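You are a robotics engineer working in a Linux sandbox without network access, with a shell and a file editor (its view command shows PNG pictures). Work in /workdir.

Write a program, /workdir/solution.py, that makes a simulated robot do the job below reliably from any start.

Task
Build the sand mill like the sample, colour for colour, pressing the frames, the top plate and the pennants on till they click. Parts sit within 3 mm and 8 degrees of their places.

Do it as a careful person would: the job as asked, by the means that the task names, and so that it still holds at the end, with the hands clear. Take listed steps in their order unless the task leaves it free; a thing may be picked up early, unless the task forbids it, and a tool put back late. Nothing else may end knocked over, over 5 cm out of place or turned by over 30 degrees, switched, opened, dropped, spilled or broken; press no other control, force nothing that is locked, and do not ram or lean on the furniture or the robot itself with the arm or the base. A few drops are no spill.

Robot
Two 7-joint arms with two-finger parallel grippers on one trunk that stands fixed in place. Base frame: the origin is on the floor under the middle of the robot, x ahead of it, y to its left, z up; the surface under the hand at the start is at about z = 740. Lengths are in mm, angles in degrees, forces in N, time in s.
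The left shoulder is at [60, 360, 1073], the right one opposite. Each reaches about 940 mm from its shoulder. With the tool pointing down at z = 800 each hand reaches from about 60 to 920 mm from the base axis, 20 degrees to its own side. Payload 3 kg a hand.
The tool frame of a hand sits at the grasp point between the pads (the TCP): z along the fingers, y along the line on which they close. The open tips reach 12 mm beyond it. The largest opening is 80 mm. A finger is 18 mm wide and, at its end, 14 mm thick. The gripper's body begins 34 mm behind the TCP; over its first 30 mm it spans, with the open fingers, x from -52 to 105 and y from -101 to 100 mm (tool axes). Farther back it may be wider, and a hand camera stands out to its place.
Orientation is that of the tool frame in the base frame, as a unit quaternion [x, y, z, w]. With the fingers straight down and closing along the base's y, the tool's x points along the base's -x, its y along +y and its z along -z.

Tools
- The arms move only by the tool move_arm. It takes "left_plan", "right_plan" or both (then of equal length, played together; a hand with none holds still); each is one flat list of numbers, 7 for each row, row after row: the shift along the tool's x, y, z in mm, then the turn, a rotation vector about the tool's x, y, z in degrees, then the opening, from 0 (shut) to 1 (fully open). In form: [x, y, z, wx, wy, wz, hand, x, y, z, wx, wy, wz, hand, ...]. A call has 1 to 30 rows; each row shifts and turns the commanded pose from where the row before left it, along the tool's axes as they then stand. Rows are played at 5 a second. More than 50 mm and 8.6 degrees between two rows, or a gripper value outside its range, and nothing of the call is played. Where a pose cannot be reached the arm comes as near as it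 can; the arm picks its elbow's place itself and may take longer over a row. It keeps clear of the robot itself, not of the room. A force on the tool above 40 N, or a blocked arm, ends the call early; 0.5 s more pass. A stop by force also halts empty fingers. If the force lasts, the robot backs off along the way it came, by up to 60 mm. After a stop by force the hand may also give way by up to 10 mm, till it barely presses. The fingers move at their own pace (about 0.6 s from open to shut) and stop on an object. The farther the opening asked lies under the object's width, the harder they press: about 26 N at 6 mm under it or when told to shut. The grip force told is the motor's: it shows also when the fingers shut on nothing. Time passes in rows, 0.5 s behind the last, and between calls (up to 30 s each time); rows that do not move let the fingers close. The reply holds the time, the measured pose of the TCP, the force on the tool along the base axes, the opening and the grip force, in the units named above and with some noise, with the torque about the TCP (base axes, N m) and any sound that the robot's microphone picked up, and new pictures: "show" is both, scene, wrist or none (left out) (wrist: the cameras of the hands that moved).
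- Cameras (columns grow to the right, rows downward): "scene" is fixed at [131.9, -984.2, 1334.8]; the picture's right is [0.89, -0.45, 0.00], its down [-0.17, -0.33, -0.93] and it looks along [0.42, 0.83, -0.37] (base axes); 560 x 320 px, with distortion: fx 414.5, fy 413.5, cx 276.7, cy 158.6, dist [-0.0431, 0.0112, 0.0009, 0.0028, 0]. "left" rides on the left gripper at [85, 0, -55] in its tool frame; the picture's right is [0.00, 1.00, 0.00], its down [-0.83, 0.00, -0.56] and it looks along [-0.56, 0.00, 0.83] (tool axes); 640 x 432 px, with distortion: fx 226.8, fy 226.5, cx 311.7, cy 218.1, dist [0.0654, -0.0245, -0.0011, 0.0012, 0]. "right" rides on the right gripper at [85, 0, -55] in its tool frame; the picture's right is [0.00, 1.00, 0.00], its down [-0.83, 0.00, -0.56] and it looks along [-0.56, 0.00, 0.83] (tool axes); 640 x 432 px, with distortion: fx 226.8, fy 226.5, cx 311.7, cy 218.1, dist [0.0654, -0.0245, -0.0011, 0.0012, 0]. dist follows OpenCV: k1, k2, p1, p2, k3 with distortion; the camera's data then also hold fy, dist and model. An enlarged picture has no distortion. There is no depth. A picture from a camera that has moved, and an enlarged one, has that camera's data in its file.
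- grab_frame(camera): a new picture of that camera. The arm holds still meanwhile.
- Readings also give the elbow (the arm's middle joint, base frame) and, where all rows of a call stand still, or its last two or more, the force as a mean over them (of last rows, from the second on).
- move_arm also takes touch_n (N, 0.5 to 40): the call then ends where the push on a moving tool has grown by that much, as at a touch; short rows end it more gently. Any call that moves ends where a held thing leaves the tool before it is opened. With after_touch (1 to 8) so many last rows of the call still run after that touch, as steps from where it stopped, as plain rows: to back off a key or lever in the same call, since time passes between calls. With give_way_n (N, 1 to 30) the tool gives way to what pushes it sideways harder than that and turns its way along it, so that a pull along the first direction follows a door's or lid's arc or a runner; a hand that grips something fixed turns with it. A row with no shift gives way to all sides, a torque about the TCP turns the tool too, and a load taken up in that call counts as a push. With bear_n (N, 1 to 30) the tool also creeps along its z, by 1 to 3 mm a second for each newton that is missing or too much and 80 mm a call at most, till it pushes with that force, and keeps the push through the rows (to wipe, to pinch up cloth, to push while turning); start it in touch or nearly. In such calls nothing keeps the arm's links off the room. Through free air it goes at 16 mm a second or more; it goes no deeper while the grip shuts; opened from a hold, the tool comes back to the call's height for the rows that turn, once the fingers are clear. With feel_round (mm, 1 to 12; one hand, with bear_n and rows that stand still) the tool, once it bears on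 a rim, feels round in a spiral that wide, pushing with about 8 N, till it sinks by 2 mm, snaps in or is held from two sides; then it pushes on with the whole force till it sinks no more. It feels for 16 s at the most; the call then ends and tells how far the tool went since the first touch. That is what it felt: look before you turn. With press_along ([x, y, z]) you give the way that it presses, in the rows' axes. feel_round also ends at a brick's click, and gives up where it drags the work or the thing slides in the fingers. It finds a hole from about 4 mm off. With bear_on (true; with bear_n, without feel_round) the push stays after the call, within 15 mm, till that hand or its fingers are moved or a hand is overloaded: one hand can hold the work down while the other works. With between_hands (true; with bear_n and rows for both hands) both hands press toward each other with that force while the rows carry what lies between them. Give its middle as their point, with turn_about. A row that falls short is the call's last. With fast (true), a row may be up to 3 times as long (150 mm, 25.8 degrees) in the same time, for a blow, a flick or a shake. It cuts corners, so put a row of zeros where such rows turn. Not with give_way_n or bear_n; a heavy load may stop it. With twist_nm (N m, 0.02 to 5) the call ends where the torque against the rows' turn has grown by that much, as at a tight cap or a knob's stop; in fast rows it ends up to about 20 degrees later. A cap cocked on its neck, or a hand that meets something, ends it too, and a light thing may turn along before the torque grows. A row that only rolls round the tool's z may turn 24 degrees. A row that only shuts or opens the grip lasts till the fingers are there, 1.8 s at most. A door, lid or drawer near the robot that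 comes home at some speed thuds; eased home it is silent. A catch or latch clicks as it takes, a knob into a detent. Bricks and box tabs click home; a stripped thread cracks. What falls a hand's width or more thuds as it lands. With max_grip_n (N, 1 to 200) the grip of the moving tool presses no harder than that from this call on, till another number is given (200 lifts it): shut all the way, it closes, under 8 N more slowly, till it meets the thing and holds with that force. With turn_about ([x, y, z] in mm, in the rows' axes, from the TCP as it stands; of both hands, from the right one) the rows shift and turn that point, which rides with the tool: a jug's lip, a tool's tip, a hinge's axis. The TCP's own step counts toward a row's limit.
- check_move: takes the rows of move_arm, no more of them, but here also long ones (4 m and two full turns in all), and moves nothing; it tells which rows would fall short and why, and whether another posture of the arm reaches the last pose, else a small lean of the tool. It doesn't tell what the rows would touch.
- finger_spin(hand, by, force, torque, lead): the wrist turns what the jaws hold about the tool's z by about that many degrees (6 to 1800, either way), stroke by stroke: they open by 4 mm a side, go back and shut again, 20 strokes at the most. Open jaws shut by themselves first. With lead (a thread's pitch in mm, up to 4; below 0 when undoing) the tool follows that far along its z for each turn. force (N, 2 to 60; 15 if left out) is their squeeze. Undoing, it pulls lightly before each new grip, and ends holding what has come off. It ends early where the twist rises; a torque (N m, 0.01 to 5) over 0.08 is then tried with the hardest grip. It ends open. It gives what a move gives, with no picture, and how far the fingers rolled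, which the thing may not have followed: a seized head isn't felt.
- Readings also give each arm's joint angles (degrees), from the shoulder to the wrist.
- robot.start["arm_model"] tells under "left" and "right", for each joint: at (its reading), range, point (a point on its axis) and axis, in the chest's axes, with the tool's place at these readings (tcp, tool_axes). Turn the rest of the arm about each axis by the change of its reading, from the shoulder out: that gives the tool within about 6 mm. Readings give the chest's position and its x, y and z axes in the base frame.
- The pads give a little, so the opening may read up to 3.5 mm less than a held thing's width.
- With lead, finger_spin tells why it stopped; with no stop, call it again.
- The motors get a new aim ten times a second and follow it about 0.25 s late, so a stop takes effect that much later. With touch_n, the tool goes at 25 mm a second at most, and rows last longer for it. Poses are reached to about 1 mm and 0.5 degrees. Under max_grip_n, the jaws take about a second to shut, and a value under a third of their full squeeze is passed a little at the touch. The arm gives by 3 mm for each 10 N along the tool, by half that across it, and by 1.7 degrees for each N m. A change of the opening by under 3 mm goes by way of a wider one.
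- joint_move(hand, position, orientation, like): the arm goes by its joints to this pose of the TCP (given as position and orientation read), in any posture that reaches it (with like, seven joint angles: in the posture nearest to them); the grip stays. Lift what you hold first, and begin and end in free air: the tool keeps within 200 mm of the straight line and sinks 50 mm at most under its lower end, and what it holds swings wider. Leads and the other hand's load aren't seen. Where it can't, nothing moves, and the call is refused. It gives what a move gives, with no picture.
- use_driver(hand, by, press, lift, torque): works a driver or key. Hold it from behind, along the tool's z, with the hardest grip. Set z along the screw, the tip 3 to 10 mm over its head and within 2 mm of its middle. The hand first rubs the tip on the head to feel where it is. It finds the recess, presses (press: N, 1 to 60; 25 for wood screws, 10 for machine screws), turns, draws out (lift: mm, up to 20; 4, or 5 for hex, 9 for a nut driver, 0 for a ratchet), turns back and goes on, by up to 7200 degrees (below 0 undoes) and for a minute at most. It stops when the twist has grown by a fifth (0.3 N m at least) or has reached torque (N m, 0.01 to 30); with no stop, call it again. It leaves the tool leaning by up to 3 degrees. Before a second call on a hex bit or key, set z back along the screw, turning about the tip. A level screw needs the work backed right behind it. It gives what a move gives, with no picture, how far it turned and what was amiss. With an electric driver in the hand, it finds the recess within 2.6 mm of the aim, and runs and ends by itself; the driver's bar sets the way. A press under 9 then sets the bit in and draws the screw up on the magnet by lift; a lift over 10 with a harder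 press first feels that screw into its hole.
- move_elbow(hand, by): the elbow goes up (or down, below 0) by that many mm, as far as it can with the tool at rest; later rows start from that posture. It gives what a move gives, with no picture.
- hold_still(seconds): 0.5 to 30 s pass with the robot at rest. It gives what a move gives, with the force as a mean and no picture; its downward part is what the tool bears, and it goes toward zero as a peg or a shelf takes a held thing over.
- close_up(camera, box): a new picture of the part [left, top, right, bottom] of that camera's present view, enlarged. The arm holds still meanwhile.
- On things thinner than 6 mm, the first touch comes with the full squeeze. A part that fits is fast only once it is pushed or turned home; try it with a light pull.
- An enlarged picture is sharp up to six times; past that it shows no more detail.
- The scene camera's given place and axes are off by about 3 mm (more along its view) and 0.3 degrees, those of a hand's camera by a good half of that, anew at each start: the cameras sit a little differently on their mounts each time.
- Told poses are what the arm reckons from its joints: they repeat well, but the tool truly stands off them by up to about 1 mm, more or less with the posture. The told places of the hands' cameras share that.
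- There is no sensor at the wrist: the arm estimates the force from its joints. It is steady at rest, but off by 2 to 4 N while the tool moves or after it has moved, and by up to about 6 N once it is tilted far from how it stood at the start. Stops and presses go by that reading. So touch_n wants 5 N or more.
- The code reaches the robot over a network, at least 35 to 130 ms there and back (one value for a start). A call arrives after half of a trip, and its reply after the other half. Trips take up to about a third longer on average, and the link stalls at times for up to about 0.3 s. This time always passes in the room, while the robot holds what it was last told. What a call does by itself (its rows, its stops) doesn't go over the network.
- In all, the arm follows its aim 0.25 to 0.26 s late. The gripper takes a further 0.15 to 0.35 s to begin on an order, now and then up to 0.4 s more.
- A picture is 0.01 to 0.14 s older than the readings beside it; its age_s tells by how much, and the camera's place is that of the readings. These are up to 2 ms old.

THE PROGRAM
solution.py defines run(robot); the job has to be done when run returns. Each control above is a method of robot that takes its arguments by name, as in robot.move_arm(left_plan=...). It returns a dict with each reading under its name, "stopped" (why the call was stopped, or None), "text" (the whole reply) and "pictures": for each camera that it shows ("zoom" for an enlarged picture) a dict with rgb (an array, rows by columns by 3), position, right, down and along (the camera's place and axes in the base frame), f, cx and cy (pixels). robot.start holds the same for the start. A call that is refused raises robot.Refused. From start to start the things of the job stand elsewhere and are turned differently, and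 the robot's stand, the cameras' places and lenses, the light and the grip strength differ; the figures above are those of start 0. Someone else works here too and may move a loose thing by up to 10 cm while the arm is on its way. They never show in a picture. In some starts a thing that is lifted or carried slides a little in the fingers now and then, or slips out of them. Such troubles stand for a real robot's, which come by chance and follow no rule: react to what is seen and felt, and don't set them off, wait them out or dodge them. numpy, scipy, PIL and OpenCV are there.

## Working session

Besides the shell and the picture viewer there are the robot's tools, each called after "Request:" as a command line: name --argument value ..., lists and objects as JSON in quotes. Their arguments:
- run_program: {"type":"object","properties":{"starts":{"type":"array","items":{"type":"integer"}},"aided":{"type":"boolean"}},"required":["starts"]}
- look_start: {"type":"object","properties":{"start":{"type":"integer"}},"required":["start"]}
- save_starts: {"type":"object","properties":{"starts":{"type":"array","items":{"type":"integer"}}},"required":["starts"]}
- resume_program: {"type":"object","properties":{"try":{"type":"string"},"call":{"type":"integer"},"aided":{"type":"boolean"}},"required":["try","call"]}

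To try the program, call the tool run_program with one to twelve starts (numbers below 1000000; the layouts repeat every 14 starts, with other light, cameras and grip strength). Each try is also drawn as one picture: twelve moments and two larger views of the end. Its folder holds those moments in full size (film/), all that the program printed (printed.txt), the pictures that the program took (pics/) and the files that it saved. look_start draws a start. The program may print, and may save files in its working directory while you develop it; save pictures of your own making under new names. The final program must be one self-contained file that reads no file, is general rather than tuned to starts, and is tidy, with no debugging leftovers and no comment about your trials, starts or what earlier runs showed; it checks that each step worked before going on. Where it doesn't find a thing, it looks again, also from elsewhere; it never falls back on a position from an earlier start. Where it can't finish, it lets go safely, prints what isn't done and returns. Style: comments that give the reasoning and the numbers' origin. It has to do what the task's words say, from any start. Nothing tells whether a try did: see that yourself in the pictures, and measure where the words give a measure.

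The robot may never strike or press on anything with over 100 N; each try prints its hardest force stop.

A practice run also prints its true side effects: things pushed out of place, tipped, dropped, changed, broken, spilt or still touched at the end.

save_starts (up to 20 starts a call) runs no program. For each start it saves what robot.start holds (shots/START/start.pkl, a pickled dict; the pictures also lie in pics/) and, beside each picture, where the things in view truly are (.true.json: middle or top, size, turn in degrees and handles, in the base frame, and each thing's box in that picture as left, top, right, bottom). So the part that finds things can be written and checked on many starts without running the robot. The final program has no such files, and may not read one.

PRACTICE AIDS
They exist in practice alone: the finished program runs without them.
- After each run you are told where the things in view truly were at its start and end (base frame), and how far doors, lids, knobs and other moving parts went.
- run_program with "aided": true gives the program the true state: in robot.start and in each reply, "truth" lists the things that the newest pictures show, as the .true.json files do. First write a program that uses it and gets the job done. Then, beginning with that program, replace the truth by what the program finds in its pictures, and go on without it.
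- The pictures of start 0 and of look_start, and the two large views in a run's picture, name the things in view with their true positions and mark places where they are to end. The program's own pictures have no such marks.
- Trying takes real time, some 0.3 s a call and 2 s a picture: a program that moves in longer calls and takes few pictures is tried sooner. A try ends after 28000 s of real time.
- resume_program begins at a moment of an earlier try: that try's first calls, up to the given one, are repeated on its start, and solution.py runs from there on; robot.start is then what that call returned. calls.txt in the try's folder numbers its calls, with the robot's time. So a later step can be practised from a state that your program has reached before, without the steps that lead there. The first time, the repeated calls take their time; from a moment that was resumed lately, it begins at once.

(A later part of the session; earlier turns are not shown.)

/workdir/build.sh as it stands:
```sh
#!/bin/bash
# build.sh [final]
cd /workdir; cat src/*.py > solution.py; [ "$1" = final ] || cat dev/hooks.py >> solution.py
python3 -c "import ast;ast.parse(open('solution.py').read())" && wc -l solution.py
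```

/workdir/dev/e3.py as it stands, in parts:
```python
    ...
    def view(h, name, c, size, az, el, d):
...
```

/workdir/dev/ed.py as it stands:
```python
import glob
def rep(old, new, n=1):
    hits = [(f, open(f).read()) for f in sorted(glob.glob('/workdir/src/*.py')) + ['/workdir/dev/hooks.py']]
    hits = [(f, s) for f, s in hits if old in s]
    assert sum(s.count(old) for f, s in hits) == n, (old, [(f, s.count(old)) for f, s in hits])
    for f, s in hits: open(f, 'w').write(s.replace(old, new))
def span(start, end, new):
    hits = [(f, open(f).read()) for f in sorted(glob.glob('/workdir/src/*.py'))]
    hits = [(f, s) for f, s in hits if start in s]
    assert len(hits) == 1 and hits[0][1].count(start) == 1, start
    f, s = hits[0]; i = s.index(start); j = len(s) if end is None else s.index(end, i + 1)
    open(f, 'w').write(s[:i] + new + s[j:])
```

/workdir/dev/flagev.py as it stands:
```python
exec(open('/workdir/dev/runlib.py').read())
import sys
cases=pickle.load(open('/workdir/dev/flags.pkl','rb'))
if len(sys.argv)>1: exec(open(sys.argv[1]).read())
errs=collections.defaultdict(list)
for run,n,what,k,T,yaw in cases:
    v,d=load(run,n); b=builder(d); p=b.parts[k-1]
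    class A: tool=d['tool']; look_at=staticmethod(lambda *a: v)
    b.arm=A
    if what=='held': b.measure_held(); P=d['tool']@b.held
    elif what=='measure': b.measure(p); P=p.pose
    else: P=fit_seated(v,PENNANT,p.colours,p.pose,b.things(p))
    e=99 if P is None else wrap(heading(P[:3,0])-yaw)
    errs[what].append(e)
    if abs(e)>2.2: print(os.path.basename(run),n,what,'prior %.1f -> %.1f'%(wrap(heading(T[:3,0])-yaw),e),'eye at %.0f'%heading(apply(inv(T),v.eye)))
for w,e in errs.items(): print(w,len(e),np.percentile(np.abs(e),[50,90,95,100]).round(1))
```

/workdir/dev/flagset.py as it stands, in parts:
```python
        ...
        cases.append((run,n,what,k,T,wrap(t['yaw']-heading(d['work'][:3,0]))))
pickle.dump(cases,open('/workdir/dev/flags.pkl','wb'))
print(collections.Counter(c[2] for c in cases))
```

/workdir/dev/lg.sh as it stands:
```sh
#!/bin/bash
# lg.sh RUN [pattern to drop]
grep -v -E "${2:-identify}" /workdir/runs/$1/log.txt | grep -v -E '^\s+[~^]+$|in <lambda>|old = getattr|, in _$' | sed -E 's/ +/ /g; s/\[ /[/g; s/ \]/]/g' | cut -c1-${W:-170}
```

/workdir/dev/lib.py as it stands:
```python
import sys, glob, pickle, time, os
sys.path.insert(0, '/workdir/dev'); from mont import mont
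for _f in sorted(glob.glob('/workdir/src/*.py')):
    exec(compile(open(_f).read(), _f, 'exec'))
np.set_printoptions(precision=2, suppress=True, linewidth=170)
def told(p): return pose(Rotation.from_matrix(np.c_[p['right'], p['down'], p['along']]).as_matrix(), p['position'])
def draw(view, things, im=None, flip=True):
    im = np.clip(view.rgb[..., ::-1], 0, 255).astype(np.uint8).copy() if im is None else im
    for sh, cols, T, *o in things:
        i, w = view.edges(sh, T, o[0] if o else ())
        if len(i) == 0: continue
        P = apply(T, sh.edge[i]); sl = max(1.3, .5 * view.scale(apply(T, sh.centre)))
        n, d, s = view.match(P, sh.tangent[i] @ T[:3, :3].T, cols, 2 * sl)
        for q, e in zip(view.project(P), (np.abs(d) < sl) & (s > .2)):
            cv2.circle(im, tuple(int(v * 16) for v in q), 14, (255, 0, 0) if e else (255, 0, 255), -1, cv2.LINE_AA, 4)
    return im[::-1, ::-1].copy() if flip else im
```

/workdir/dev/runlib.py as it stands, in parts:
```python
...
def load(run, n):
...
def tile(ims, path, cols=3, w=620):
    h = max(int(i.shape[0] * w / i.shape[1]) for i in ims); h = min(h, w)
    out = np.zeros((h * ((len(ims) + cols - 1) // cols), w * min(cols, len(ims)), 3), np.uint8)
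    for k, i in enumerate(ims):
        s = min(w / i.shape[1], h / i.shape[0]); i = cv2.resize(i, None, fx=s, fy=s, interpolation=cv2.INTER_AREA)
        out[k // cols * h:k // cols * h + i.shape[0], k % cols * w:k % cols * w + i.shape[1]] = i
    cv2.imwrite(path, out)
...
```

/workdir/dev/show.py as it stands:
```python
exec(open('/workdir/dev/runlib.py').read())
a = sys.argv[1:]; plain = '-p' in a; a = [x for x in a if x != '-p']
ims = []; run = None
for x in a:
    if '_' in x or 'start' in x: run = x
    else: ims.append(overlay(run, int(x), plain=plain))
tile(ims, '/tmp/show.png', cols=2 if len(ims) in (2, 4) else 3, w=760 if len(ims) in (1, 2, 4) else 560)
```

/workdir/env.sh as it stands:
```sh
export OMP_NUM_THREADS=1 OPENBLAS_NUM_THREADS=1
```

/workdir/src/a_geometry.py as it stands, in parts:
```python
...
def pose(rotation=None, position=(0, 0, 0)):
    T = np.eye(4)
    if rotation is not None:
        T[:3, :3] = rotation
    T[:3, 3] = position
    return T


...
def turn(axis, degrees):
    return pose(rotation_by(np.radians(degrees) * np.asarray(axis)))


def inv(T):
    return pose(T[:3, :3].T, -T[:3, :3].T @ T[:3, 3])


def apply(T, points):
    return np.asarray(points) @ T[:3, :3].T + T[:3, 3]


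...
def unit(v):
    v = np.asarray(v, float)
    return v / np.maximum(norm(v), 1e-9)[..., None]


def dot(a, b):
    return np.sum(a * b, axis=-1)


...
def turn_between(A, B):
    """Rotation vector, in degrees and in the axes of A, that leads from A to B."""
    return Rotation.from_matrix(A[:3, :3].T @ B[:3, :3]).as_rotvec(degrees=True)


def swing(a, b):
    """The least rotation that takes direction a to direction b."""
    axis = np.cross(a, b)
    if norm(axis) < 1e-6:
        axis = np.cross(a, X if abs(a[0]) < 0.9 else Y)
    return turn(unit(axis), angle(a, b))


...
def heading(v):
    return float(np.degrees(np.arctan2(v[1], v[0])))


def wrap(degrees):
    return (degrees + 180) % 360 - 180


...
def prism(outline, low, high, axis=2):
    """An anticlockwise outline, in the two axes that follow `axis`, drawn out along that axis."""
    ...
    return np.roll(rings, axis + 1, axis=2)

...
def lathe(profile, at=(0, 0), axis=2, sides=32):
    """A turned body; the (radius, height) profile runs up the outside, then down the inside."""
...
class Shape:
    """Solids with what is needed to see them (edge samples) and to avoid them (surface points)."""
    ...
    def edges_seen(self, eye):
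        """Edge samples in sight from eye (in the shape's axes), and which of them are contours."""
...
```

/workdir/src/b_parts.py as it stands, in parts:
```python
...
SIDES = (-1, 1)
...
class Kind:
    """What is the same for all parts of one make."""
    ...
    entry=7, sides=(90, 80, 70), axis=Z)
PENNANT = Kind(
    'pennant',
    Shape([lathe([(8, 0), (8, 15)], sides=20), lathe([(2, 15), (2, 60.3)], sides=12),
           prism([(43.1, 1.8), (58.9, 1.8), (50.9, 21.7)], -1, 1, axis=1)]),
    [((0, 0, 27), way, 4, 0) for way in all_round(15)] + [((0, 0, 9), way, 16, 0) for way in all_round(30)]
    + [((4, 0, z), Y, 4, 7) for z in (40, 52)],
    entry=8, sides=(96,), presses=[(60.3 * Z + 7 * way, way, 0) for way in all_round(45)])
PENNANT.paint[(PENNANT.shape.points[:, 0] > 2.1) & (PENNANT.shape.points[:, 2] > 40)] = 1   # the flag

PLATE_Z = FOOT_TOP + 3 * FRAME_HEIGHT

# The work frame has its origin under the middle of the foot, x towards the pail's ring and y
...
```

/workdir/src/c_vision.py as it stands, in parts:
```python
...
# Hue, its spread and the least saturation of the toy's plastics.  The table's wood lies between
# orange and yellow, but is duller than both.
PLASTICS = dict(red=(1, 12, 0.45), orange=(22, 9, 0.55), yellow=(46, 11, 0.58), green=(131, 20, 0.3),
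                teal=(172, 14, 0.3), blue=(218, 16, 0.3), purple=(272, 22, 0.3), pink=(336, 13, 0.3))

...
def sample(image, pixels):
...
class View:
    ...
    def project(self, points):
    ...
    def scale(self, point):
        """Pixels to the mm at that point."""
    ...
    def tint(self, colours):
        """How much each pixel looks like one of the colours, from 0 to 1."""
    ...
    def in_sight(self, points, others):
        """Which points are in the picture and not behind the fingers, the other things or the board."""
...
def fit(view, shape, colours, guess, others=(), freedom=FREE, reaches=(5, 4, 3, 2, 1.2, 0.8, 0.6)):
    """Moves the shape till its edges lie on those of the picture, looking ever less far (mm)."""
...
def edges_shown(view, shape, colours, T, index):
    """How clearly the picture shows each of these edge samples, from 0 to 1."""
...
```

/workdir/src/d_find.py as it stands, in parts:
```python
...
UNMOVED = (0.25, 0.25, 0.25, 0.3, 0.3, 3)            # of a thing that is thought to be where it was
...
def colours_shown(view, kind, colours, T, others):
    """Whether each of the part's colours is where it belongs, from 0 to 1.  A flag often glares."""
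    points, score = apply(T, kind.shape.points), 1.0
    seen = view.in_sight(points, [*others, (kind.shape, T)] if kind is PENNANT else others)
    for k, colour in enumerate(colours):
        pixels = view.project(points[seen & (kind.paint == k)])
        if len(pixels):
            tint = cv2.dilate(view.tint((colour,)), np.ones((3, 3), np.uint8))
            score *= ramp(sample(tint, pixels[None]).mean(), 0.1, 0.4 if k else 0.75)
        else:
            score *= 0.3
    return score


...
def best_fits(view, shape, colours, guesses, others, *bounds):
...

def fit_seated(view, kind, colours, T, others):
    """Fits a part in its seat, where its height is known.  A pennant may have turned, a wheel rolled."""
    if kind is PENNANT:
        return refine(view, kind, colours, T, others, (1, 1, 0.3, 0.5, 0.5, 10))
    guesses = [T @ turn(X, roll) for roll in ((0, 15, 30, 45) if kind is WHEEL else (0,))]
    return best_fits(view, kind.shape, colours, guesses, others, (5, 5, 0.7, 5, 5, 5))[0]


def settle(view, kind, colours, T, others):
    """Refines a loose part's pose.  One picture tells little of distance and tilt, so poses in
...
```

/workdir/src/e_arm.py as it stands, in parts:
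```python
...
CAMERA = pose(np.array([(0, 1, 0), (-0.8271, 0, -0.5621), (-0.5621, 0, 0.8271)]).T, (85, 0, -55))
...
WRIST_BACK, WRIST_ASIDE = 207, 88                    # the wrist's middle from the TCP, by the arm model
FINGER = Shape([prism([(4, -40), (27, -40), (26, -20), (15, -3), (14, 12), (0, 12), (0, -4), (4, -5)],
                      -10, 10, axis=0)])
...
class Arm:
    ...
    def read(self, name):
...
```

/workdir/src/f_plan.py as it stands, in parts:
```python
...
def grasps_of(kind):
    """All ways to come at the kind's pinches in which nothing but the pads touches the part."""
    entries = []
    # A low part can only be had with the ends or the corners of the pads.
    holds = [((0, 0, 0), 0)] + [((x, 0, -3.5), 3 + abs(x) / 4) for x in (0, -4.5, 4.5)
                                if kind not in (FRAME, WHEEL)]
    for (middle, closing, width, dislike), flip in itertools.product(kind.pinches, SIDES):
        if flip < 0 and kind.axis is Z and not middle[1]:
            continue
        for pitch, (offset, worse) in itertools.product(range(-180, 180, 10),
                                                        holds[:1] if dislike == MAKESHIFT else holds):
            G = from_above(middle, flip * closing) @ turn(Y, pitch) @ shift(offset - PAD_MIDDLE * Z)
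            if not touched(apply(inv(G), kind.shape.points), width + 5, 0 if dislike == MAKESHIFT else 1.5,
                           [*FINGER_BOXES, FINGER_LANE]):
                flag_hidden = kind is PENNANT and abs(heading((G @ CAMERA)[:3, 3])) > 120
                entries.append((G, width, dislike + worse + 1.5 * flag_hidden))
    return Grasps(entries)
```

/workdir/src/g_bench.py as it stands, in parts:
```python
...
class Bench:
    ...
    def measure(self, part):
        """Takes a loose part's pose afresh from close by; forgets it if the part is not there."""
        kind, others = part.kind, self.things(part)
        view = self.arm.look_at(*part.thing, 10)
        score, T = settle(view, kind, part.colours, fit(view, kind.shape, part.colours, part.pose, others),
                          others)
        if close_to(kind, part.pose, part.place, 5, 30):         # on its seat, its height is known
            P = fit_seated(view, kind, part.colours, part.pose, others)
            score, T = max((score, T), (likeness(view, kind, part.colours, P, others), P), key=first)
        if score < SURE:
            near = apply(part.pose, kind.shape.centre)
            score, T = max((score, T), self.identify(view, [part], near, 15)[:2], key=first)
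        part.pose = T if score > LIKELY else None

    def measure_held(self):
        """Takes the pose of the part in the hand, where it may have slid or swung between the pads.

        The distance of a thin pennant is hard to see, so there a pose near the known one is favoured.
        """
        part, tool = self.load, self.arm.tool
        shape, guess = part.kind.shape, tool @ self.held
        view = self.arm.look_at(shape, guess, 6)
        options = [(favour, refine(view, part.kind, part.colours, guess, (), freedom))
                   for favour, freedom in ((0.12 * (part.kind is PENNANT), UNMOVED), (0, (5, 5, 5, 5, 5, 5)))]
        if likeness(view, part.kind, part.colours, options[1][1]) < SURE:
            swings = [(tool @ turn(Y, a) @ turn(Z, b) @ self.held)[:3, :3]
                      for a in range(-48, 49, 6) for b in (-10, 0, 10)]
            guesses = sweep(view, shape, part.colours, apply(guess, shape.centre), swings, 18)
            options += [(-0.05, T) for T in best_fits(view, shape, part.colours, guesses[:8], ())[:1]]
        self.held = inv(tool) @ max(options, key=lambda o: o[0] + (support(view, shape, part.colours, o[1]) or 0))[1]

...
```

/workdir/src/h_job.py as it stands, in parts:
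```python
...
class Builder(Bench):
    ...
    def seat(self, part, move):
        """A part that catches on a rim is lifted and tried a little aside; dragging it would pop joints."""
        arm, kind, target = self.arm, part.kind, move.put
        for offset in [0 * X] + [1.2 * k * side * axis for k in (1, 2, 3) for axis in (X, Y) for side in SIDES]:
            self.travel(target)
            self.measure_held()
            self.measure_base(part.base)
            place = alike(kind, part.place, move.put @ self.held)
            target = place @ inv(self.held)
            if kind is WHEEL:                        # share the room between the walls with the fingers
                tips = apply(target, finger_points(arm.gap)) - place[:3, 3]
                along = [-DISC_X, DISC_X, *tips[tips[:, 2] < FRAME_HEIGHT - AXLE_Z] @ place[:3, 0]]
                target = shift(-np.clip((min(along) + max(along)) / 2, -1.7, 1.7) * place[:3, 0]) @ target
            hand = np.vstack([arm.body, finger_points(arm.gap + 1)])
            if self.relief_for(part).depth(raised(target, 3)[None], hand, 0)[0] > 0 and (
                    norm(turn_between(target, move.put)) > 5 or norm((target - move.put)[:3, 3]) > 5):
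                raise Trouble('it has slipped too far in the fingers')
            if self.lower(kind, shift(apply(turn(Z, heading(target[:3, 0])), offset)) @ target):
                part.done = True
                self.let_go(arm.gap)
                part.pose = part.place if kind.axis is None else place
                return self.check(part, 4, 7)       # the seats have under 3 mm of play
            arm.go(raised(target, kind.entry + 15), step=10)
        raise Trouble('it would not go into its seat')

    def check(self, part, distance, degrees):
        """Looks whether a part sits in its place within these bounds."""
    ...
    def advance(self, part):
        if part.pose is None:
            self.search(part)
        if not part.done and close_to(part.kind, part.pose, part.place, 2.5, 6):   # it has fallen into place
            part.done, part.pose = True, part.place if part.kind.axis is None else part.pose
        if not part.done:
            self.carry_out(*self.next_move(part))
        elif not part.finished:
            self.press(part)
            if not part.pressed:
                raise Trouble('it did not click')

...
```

View /tmp/show.png

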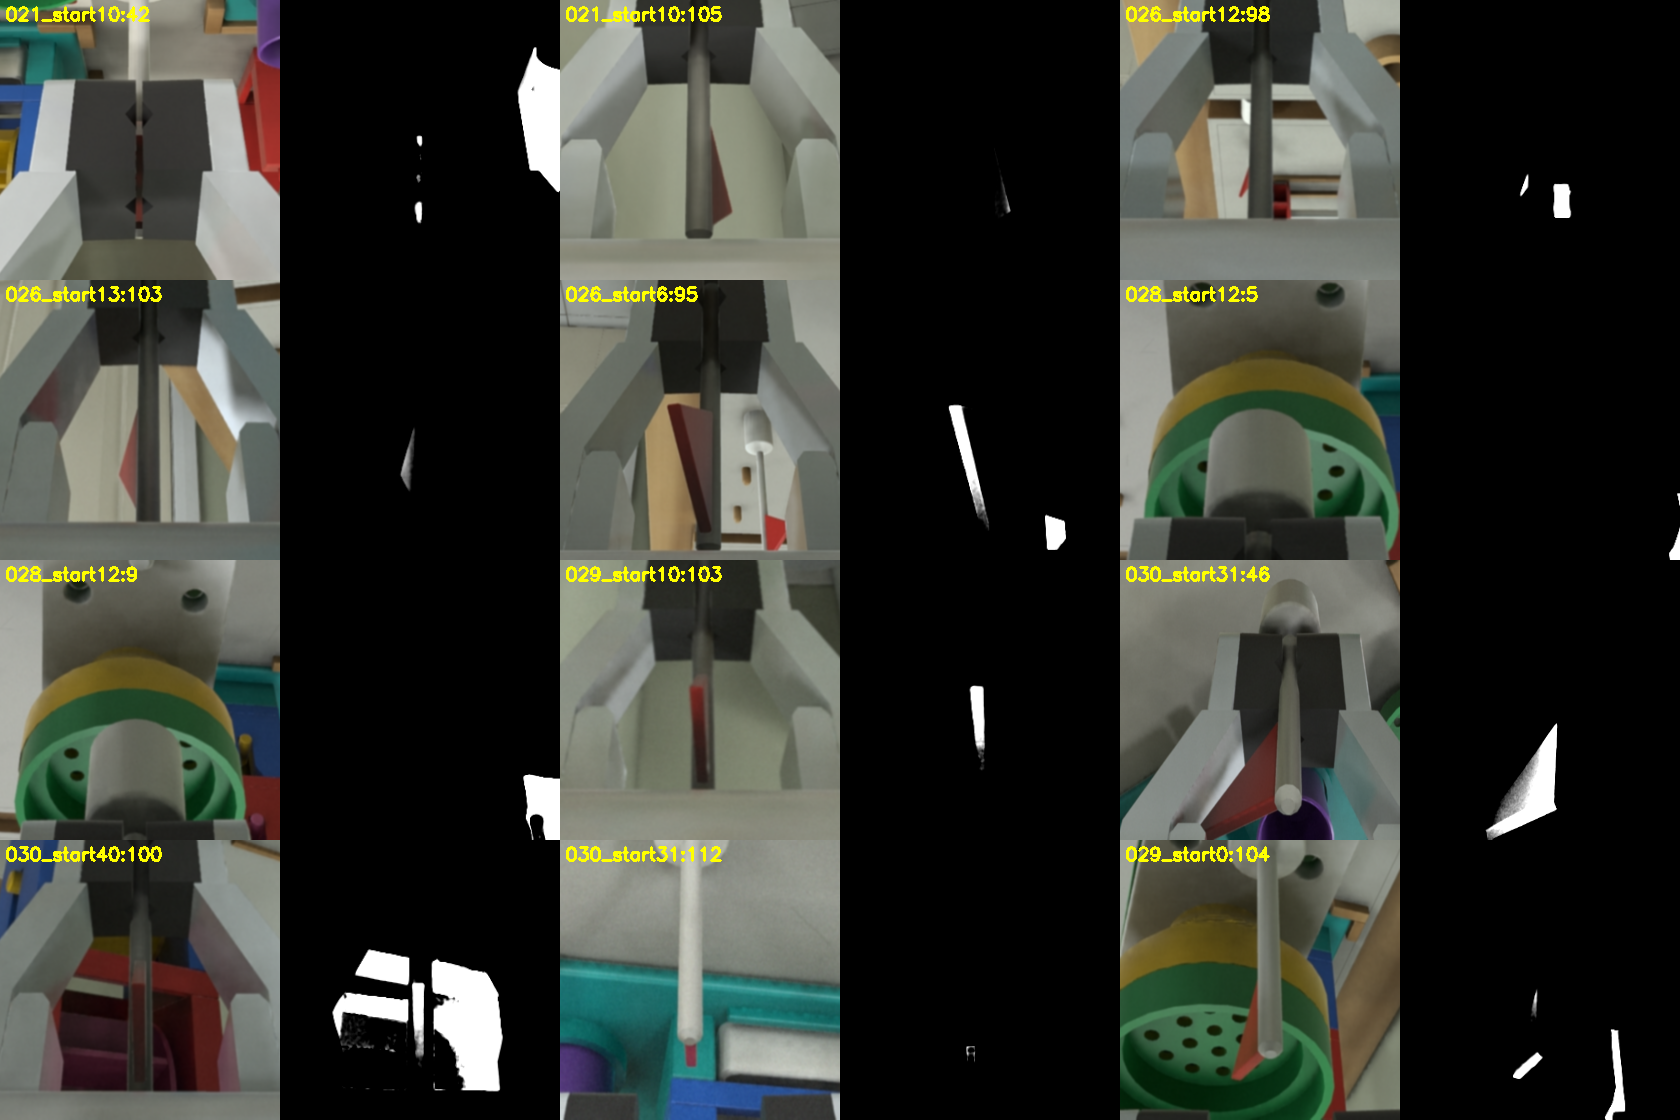

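```bash
cd /workdir && . ./env.sh && cat > /tmp/f1.py <<'E'
PLASTICS['flag']=(357,20,0.2)
FLAG = Shape([prism([(43.1, 1.8), (58.9, 1.8), (50.9, 21.7)], -1, 1, axis=1)], spacing=1.0)
def flag_shown(view, T, others):
    eye = apply(inv(T), view.eye)
    index, contour = FLAG.edges_seen(eye)
    index = index[contour & (FLAG.edge[index, 0] > 3)]
    index = index[view.in_sight(apply(T, FLAG.edge[index]), [*others, (PENNANT.shape, T)])]
    if not len(index): return 0
    out = unit(np.cross(FLAG.tangent[index], eye - FLAG.edge[index]))
    out *= np.sign(dot(out, (FLAG.face_a + FLAG.face_b)[index]))[:, None]
    inside, outside = sample(view.tint(('flag',)), [view.project(apply(T, FLAG.edge[index] + 0.6 * s * out)) for s in SIDES])
    return (inside - outside - 0.3).sum()
def refine(view, kind, colours, guess, others, *bounds):
    T = fit(view, kind.shape, colours, guess, others, *bounds)
    if kind is not PENNANT: return T
    T = T @ turn(Z, turn_between(T, guess)[2])
    spins = np.arange(-24, 25)
    scores = np.array([flag_shown(view, T @ turn(Z, a), others) for a in spins]) - 0.1 * np.abs(spins)
    w = np.maximum(scores - scores.max() + 3, 0) * (np.abs(spins - spins[scores.argmax()]) < 5)
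    return T @ turn(Z, np.average(spins, weights=w))
E
time python3 dev/flagev.py /tmp/f1.py
cat > /tmp/t.py <<'E'
exec(open('/workdir/dev/runlib.py').read())
F2=Shape([prism([(13, -40), (27, -40), (26, -20), (15, -3), (14, 12), (0, 12), (0, -4), (5, -5),(12.5,-17)],-10, 10, axis=0)])
ims=[]
for r,n in (('030_start31',129),('030_start31',98),('030_start31',93)):
    v,d=load(r,n); h=v.hand; v.hand=[]
    ims.append(draw(v,[(F2,('white','black'),T) for _,T in h[:2]]))
tile(ims,'/tmp/show.png')
E
python3 /tmp/t.py
```

```text
021_start10 104 held prior 0.9 -> -11.5 eye at 165
023_start1 99 held prior -0.5 -> -2.5 eye at -2
023_start3 64 held prior 6.2 -> -9.2 eye at -90
026_start12 98 held prior -3.4 -> -13.2 eye at 179
026_start6 63 held prior 0.1 -> 12.2 eye at -165
026_start6 101 held prior 0.8 -> -13.1 eye at 164
027_start26 107 held prior -8.2 -> -3.7 eye at -173
027_start7 116 check prior 1.8 -> 6.0 eye at -98
028_start12 2 held prior 0.1 -> 3.6 eye at 179
028_start12 3 held prior -6.3 -> -2.9 eye at -174
028_start12 5 held prior -5.2 -> 14.4 eye at -175
028_start12 9 check prior 0.8 -> 2.5 eye at 179
029_start0 104 check prior 0.8 -> 2.4 eye at -163
029_start10 102 held prior -2.4 -> -2.4 eye at 0
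029_start26 99 held prior 0.5 -> -12.2 eye at 165
029_start26 100 held prior 1.0 -> -11.8 eye at 165
029_start7 113 held prior -1.3 -> -2.3 eye at -1
029_start7 114 held prior -1.2 -> -3.2 eye at -2
029_start8 111 held prior 0.7 -> 6.7 eye at 165
029_start8 112 held prior 0.6 -> -12.2 eye at 165
030_start31 46 held prior -40.3 -> -18.0 eye at -90
030_start31 112 measure prior 0.4 -> 99.0 eye at -180
030_start31 120 measure prior 0.3 -> 99.0 eye at -180
030_start31 130 held prior -7.2 -> -6.6 eye at 158
030_start32 97 held prior -2.4 -> -2.4 eye at -0
030_start40 110 held prior -0.6 -> 2.7 eye at 0
measure 129 [ 0.4  1.   1.3 99. ]
held 175 [ 0.5  2.5  9.9 18. ]
check 55 [0.7 1.9 2.2 6. ]
real	1m53.258s
user	1m53.371s
sys	0m1.018s
```

View /tmp/show.png

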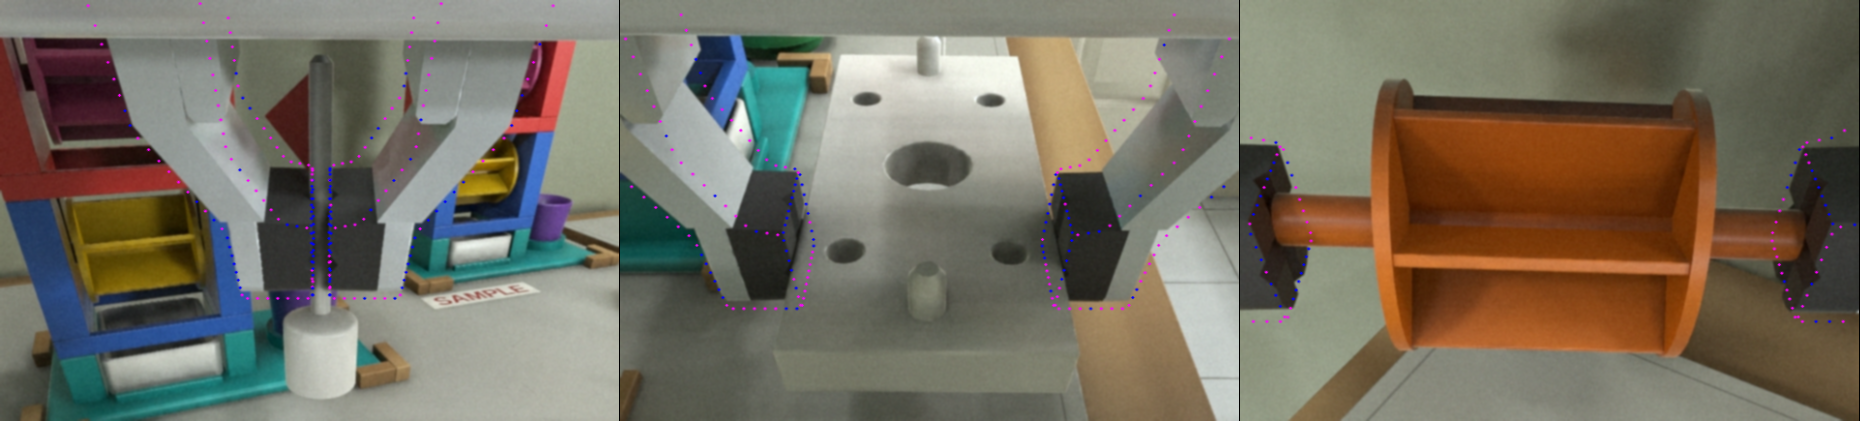

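```bash
cd /workdir && . ./env.sh && python3 - <<'E'
exec(open('dev/ed.py').read())
rep("""prism([(4, -40), (27, -40), (26, -20), (15, -3), (14, 12), (0, 12), (0, -4), (4, -5)],""",
"""prism([(13, -40), (27, -40), (26, -20), (15, -3), (14, 12), (0, 12), (0, -4), (5, -5), (12.5, -17)],""")
E
./build.sh; cat > dev/flagshow.py <<'E'
exec(open('/workdir/dev/runlib.py').read())
exec(open('/tmp/f1.py').read())
import sys
cases=pickle.load(open('/workdir/dev/flags.pkl','rb'))
ims=[]
for a in sys.argv[1:]:
    r,m=a.split(':')
    for run,n,what,k,T,yaw in cases:
        if run.endswith(r) and n==int(m):
            v,d=load(run,n)
            T=fit(v,PENNANT.shape,('white','red'),T,(),UNMOVED)
            T=T@turn(Z,wrap(yaw-heading(T[:3,0])))
            c=v.project(apply(T,(5,0,50))); h=int(v.scale(apply(T,(0,0,50)))*17)
            x,y=np.clip(c.astype(int)-h,0,v.size-2*h)
            im=np.uint8(np.clip(v.rgb,0,255))[y:y+2*h,x:x+2*h,::-1]
            t=np.uint8(v.tint(('flag',))*160)[y:y+2*h,x:x+2*h]
            im=cv2.resize(np.hstack([im,cv2.merge([t]*3)]),(560,280))
            i,ct=FLAG.edges_seen(apply(inv(T),v.eye))
            for q in (v.project(apply(T,FLAG.edge[i[ct]]))-(x,y))*140/h+(280,0): cv2.circle(im,tuple(q.astype(int)),1,(0,255,0),-1)
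            cv2.putText(im,a,(5,20),0,.6,(0,255,255),2); ims.append(im)
tile(ims,'/tmp/show.png',3,560)
E
python3 dev/flagshow.py 021_start10:104 026_start12:98 026_start6:63 026_start6:101 029_start26:99 029_start8:111 029_start8:112 030_start31:130 030_start31:112
```

```text
2327 solution.py
```

View /tmp/show.png

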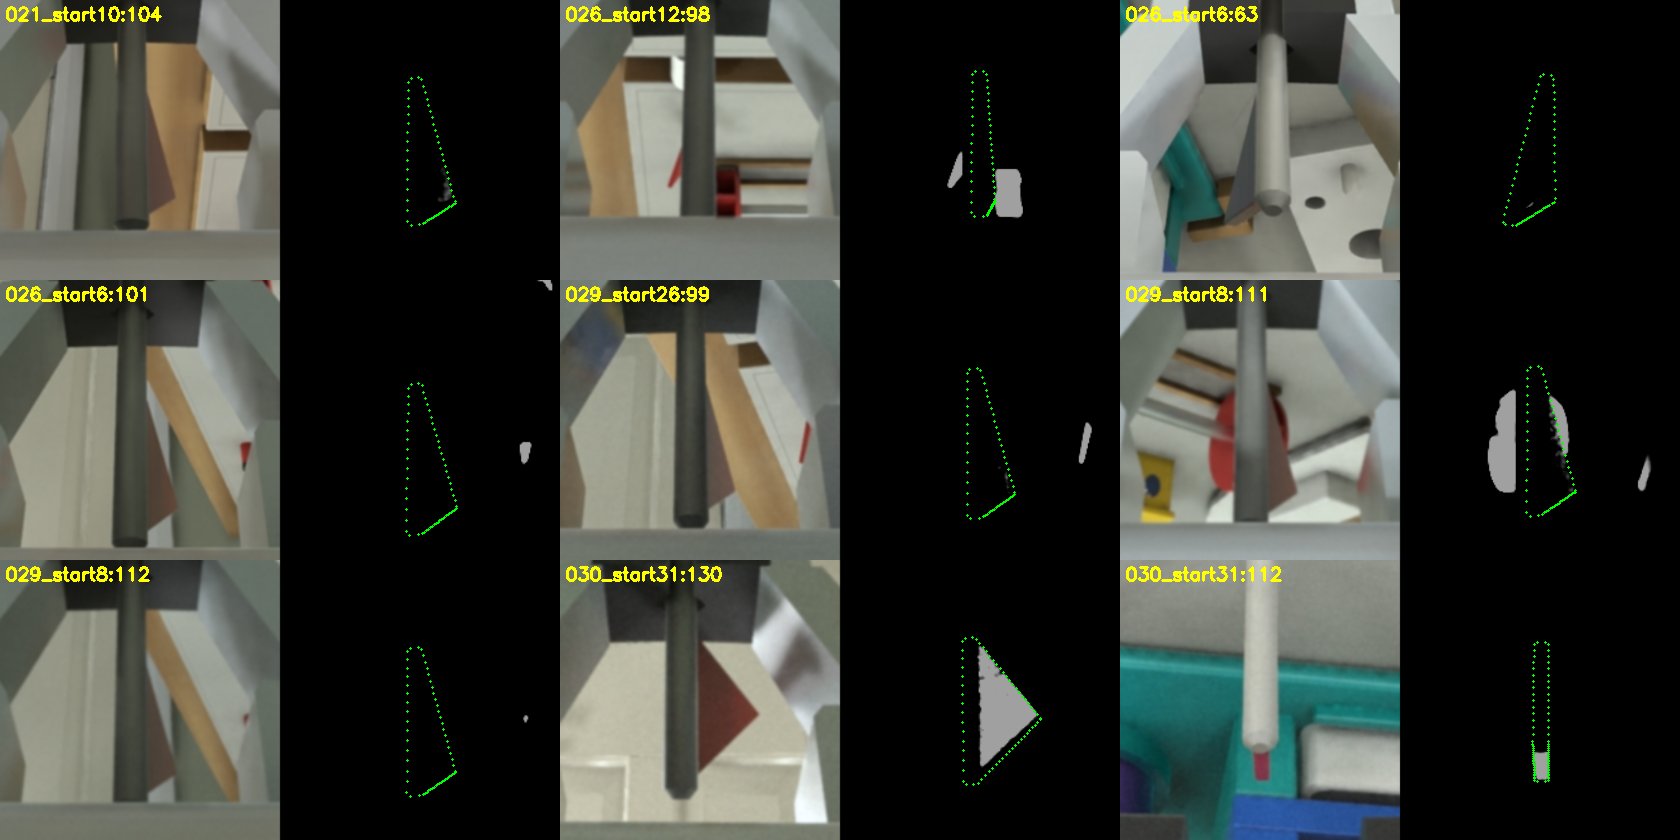

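```bash
cd /workdir && . ./env.sh && cat > /tmp/f1.py <<'E'
PLASTICS['flag']=(357,20,0.2)
FLAG = Shape([prism([(43.1, 1.8), (58.9, 1.8), (50.9, 21.7)], -1, 1, axis=1)], spacing=1.0)
def flag_shown(view, T, others):
    eye = apply(inv(T), view.eye)
    index, contour = FLAG.edges_seen(eye)
    index = index[contour & (FLAG.edge[index, 0] > 5)]
    index = index[view.in_sight(apply(T, FLAG.edge[index]), [*others, (PENNANT.shape, T)])]
    if not len(index): return 0
    out = unit(np.cross(FLAG.tangent[index], eye - FLAG.edge[index]))
    out *= np.sign(dot(out, (FLAG.face_a + FLAG.face_b)[index]))[:, None]
    inside, outside = sample(view.tint(('flag',)), [view.project(apply(T, FLAG.edge[index] + 0.6 * s * out)) for s in SIDES])
    return (edges_shown(view, FLAG, ('white', 'flag'), T, index) + (inside - outside) / 2 - 0.5).sum()
def refine(view, kind, colours, guess, others, *bounds):
    T = fit(view, kind.shape, colours, guess, others, *bounds)
    if kind is not PENNANT: return T
    T = T @ turn(Z, turn_between(T, guess)[2])
    spins = np.arange(-24, 25)
    scores = np.array([flag_shown(view, T @ turn(Z, a), others) for a in spins]) - np.minimum(np.abs(spins), 5)
    return T @ turn(Z, spins[scores.argmax()])
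E
(python3 dev/flagev.py /tmp/f1.py > /tmp/o1 &  python3 dev/flagev.py > /tmp/o0; wait); cat /tmp/o1; echo; tail -3 /tmp/o0
```

```text
021_start10 105 held prior -10.1 -> -9.5 eye at 176
021_start11 88 held prior -3.5 -> -3.5 eye at -175
023_start3 64 held prior 6.2 -> -8.8 eye at -90
026_start12 98 held prior -3.4 -> -12.4 eye at 179
027_start26 97 held prior -0.4 -> 6.6 eye at -180
027_start26 106 held prior -1.1 -> -7.1 eye at -180
027_start26 107 held prior -8.2 -> -6.1 eye at -173
027_start7 116 check prior 1.8 -> 4.8 eye at -98
028_start12 2 held prior 0.1 -> -7.1 eye at 179
028_start12 3 held prior -6.3 -> -7.3 eye at -174
028_start12 5 held prior -5.2 -> 39.0 eye at -175
028_start12 7 held prior -5.3 -> -12.3 eye at -176
029_start10 102 held prior -2.4 -> -3.4 eye at 0
029_start7 113 held prior -1.3 -> -2.3 eye at -1
030_start31 46 held prior -40.3 -> -47.3 eye at -90
030_start31 47 held prior -18.3 -> -6.3 eye at -113
030_start31 112 measure prior 0.4 -> 99.0 eye at -180
030_start31 120 measure prior 0.3 -> 99.0 eye at -180
030_start32 97 held prior -2.4 -> -2.4 eye at -0
measure 129 [ 0.4  1.2  1.4 99. ]
held 175 [ 0.6  2.1  6.7 47.3]
check 55 [0.7 1.5 1.7 4.8]

measure 129 [ 0.3  0.7  0.8 99. ]
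held 175 [ 0.4  1.5  5.1 39. ]
check 55 [0.5 1.4 2.5 6.3]
```

```bash
cd /workdir && . ./env.sh && python3 - <<'E'
exec(open('dev/ed.py').read())
rep("""PENNANT = Kind(
    'pennant',
    Shape([lathe([(8, 0), (8, 15)], sides=20), lathe([(2, 15), (2, 60.3)], sides=12),
           prism([(43.1, 1.8), (58.9, 1.8), (50.9, 21.7)], -1, 1, axis=1)]),""",
"""FLAG_SOLID = prism([(43.1, 1.8), (58.9, 1.8), (50.9, 21.7)], -1, 1, axis=1)
PENNANT = Kind(
    'pennant', Shape([lathe([(8, 0), (8, 15)], sides=20), lathe([(2, 15), (2, 60.3)], sides=12), FLAG_SOLID]),""")
rep("""= 1   # the flag
""","""= 1   # the flag
FLAG = Shape([FLAG_SOLID], spacing=1.0)
BESIDE_MAST = Shape([lathe([(3.2, 15), (3.2, 61)], sides=12)])       # where the mast's edges could pass for the flag's
""")
rep("""# orange and yellow, but is duller than both.
""","""# orange and yellow, but is duller than both.  A flag's flat face often glares, which dulls its red.
""")
rep("""pink=(336, 13, 0.3))""","""pink=(336, 13, 0.3),
                flag=(357, 20, 0.2))""")
span("def refine(", "def fit_seated", '''def flag_shown(view, T, others):
    """Evidence for a pennant's flag in this pose: the mm of its outline that show, less those that do not."""
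    eye = apply(inv(T), view.eye)
    index, contour = FLAG.edges_seen(eye)
    index = index[contour & (FLAG.edge[index, 0] > 5)]
    index = index[view.in_sight(apply(T, FLAG.edge[index]), [*others, (BESIDE_MAST, T)])]
    if not len(index):
        return 0.0
    outward = unit(np.cross(FLAG.tangent[index], eye - FLAG.edge[index]))
    outward *= np.sign(dot(outward, (FLAG.face_a + FLAG.face_b)[index]))[:, None]
    within, without = sample(view.tint(('flag',)),
                             [view.project(apply(T, FLAG.edge[index] + 0.6 * side * outward)) for side in SIDES])
    return (2 * edges_shown(view, FLAG, ('white', 'flag'), T, index) - 1 + within - without).sum()


def with_flag(view, T, guess, others):
    """A pennant's pose, turned about its mast as in the guess unless the picture clearly shows another turn."""
    T = pose((swing(guess[:3, 2], T[:3, 2]) @ guess)[:3, :3], T[:3, 3])
    return max(((flag_shown(view, T @ turn(Z, spin), others) - 2 * min(abs(spin), 6), T @ turn(Z, spin))
                for spin in np.linspace(-42, 42, 57)), key=first)[1]


def refine(view, kind, colours, guess, others, *bounds):
    """Fits a part.  A pennant's turn shows in its small flag alone, so that gets a search of its own."""
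    T = fit(view, kind.shape, colours, guess, others, *bounds)
    return with_flag(view, T, guess, others) if kind is PENNANT else T


''')
rep("""from 0 to 1.  A flag often glares.\"\"\"""","""from 0 to 1.\"\"\"""")
rep("""view.tint((colour,)), np.ones((3, 3)""","""view.tint(('flag' if k else colour,)), np.ones((3, 3)""")
rep("""settle(view, kind, part.colours, fit(view, kind.shape, part.colours, part.pose, others),
                          others)""","""settle(view, kind, part.colours, refine(view, kind, part.colours, part.pose, others), others)""")
rep("""            options += [(-0.05, T) for T in best_fits(view, shape, part.colours, guesses[:8], ())[:1]]
""","""            options += [(-0.05, with_flag(view, T, guess, ()) if part.kind is PENNANT else T)
                        for T in best_fits(view, shape, part.colours, guesses[:8], ())[:1]]
""")
E
./build.sh; time python3 dev/flagev.py; cat dev/evset.py | head -40
```

```text
2344 solution.py
021_start11 88 held prior -3.5 -> -3.5 eye at -175
023_start2 118 held prior -1.0 -> -2.5 eye at -16
023_start3 64 held prior 6.2 -> -8.8 eye at -90
026_start12 98 held prior -3.4 -> -3.4 eye at 179
026_start6 103 check prior 0.4 -> -2.6 eye at 164
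027_start26 107 held prior -8.2 -> -8.3 eye at -173
027_start7 116 check prior 1.8 -> 4.8 eye at -98
028_start12 3 held prior -6.3 -> -6.4 eye at -174
028_start12 5 held prior -5.2 -> -58.4 eye at -175
028_start12 7 held prior -5.3 -> 21.6 eye at -176
029_start0 104 check prior 0.8 -> 2.3 eye at -163
029_start10 102 held prior -2.4 -> -2.4 eye at 0
029_start10 103 held prior -1.1 -> -2.6 eye at -2
029_start7 113 held prior -1.3 -> -2.8 eye at -1
030_start31 47 held prior -18.3 -> -6.3 eye at -113
measure 129 [0.3 0.7 0.8 1.7]
held 175 [ 0.5  1.6  2.6 58.4]
check 55 [0.6 1.6 1.8 4.8]
exec(open('/workdir/dev/runlib.py').read())
rows = []
for r in pickle.load(open('/workdir/dev/set.pkl', 'rb')):
    v, d = load(r['run'], r['n']); p = d['parts'][1 + r['k']]; o = d['things'](p); T = r['T']
    rows.append((r['err'] < 9, likeness(v, p.kind, p.colours, T, o), plain_to_see(v, p.kind, p.colours, T, o), r['name'], r['run'][-11:], r['n']))
for lab in (False, True):
    R = sorted([r for r in rows if r[0] == lab], key=lambda r: r[1] * (-1 if not lab else 1)); print(lab, len(R))
    for r in R[:12 - 6 * lab] + ([] if not lab else sorted(R[6:], key=lambda r: r[2])[:8]): print('  like %.2f plain %.2f' % r[1:3], *r[3:])
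real	2m14.990s
user	2m14.942s
sys	0m1.151s
```

```bash
cd /workdir && . ./env.sh && python3 dev/show.py 028_start12 2 3 5 7 9; W=200 dev/lg.sh 028_start12 | head -24; ls runs/028_start12/pics | head -20
```

```text
[0s c0 p0] foot mounts [3.4 1.1 -1.8] [-0.5 0.7 0.8]
[0s c1 p0] short at 4 of 8 right [267. -283. 328.] yaw167 pitch6 roll-28 cost [0.] twist 34 (row 5: joint 5, 6, 7 at its end (1 is at the shoulder); short by 43.0 mm and 0.0 degrees; another posture o
[636s c6 p0] MOVE red pennant seat left cost 1.4 w4 s0 [101. -85. 32.] yaw-90 pitch0 roll-0 -> [-65. 2. 219.] yaw-1 pitch-0 roll0
[646s c10 p1] measure red pennant [101.6 -85.1 0.1] y-89.3 t0.1 moved[0.5 -0.5 -1.1] s0.80 err[-0.1 1. 0.2]
[653s c16 p2] held d [1.3 -0. 0.] [0.5 2.5 6.1] gap 3.5 s0.00 err[-0.6 1.3 0.5]
[660s c19 p3] held d [0. 0. 0.] [-0.2 0. -0.5] gap 3.5 s0.24 err[-1. -0.1 0.2]
[660s c20 p4] base white top plate [-21.2 2.2 178.9] y-0.6 t0.0 d [-0.1 0.4 0.1] s0.91 err[0.2 0.2 -1.1]
[666s c25 p4] lower False off [-0.2 0.4 9.6] F [-1. 0.8 6.] calls 5
[669s c28 p5] held d [-0. 0. -0.] [-0.1 0. -0.6] gap 3.5 s0.24 err[-1.2 -0.8 0.4]
[669s c29 p6] base white top plate [-21.2 2. 179.1] y-0.6 t0.0 d [0.1 -0.2 0.2] s0.90 err[0.2 -0. -0.9]
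[675s c34 p6] lower False off [-0.2 -0.3 9.4] F [-1.9 1.3 5.4] calls 5
[678s c37 p7] held d [0.1 -0. 0.] [-0.4 0. -5.5] gap 3.5 s0.23 err[-0.9 -0.2 -0.6]
[678s c38 p8] base white top plate [-21.1 2.1 179.1] y-0.7 t0.0 d [0.1 0. -0.1] s0.91 err[0.3 0. -0.9]
[687s c47 p8] lower True off [0.2 -0.1 3.6] F [-1.9 2.4 1.2] calls 9
[691s c51 p9] check red pennant [1. -0. 0.1] [-0.1 0. -0.4] s0.83
[699s c60 p9] heard snap
[699s c60 p9] press False left [-65. 10. 264.] yaw-0 pitch0 roll-0 calls 5 z264.6/lag1.0/F[-1 0 3] z263.7/lag0.8/F[-1 0 3]
[705s c64 p10] check purple pail [1.8 -0.9 -0.1] [0. 0.2 0.] s0.76
[705s c65 p11] check yellow hopper [0.7 -0.6 -0.2] [-0.2 0.5 -0.] s0.64
[705s c66 p12] check green sieve [0. -0. -0.5] [0. -0.2 0.] s0.95
[712s c70 p12] !! The sand mill is built.
[712s c70 p12] END cpu 7
529_zoom.json
529_zoom.png
539_zoom.json
539_zoom.png
545_zoom.json
545_zoom.png
549_zoom.json
549_zoom.png
550_zoom.json
550_zoom.png
558_zoom.json
558_zoom.png
559_zoom.json
559_zoom.png
567_zoom.json
567_zoom.png
568_zoom.json
568_zoom.png
581_zoom.json
581_zoom.png
```

View /tmp/show.png

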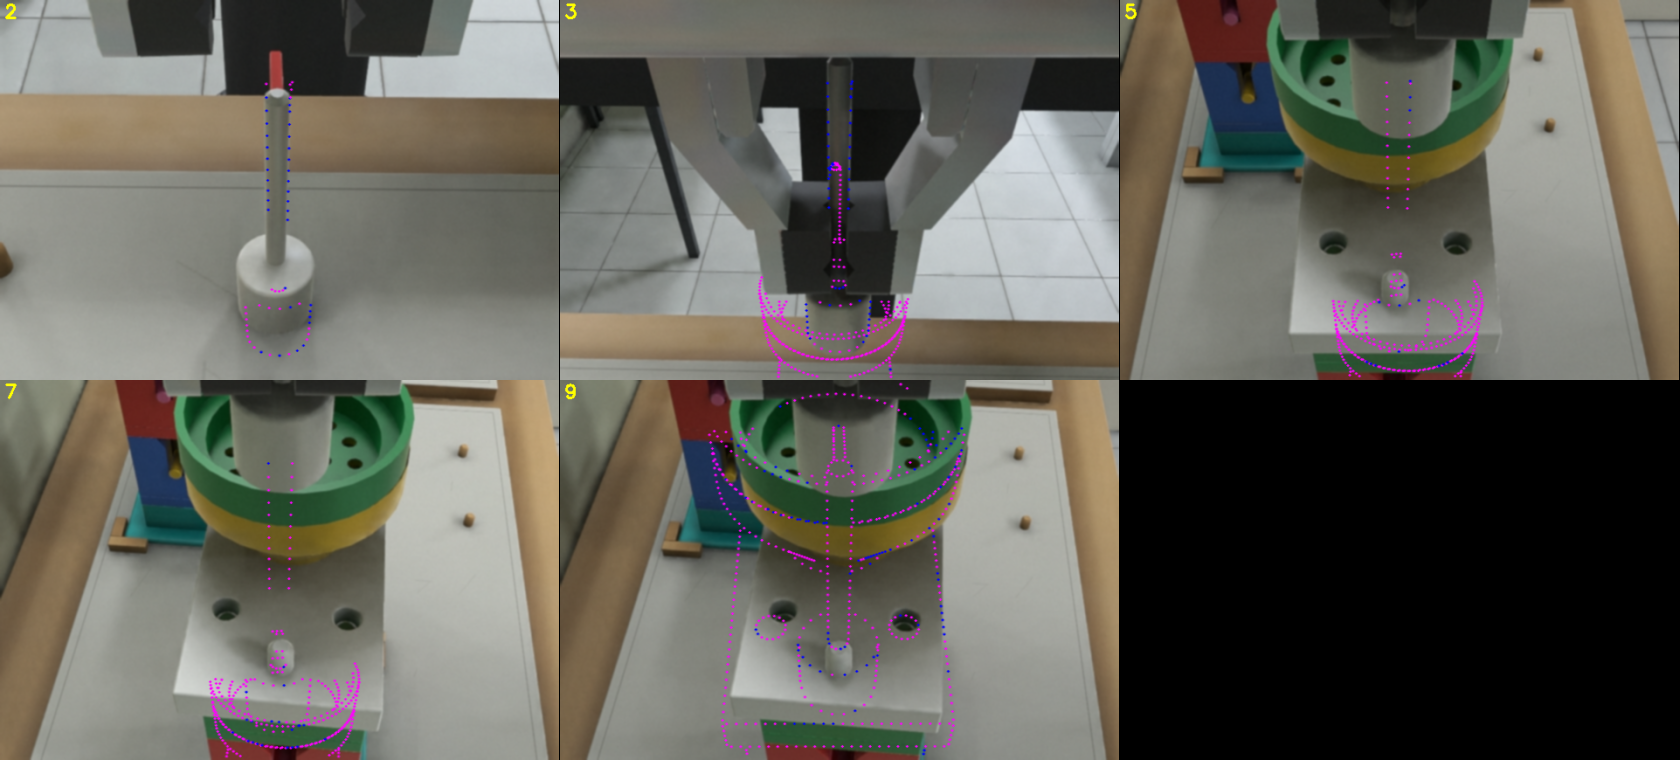

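```bash
cd /workdir && . ./env.sh && python3 - <<'E'
exec(open('dev/ed.py').read())
rep("""                flag_hidden = kind is PENNANT and abs(heading((G @ CAMERA)[:3, 3])) > 120
                entries.append((G, width, dislike + worse + 1.5 * flag_hidden))""",
"""                # A flag's turn shows best from its tip, and poorly from its side or from behind the mast.
                flag_unclear = kind is PENNANT and abs(heading((G @ CAMERA)[:3, 3])) > 65
                entries.append((G, width, dislike + worse + 1.5 * flag_unclear))""")
rep("""                return self.check(part, 4, 7)       # the seats have under 3 mm of play
""","""                # The seats leave under 3 mm of play, and let nothing but a pennant turn by much.
                return self.check(part, 4, 5 if kind is PENNANT else 7)
""")
rep("part.place, 2.5, 6):   # it has","part.place, 2.5, 5):   # it has")
E
./build.sh
```

```text
2346 solution.py
```

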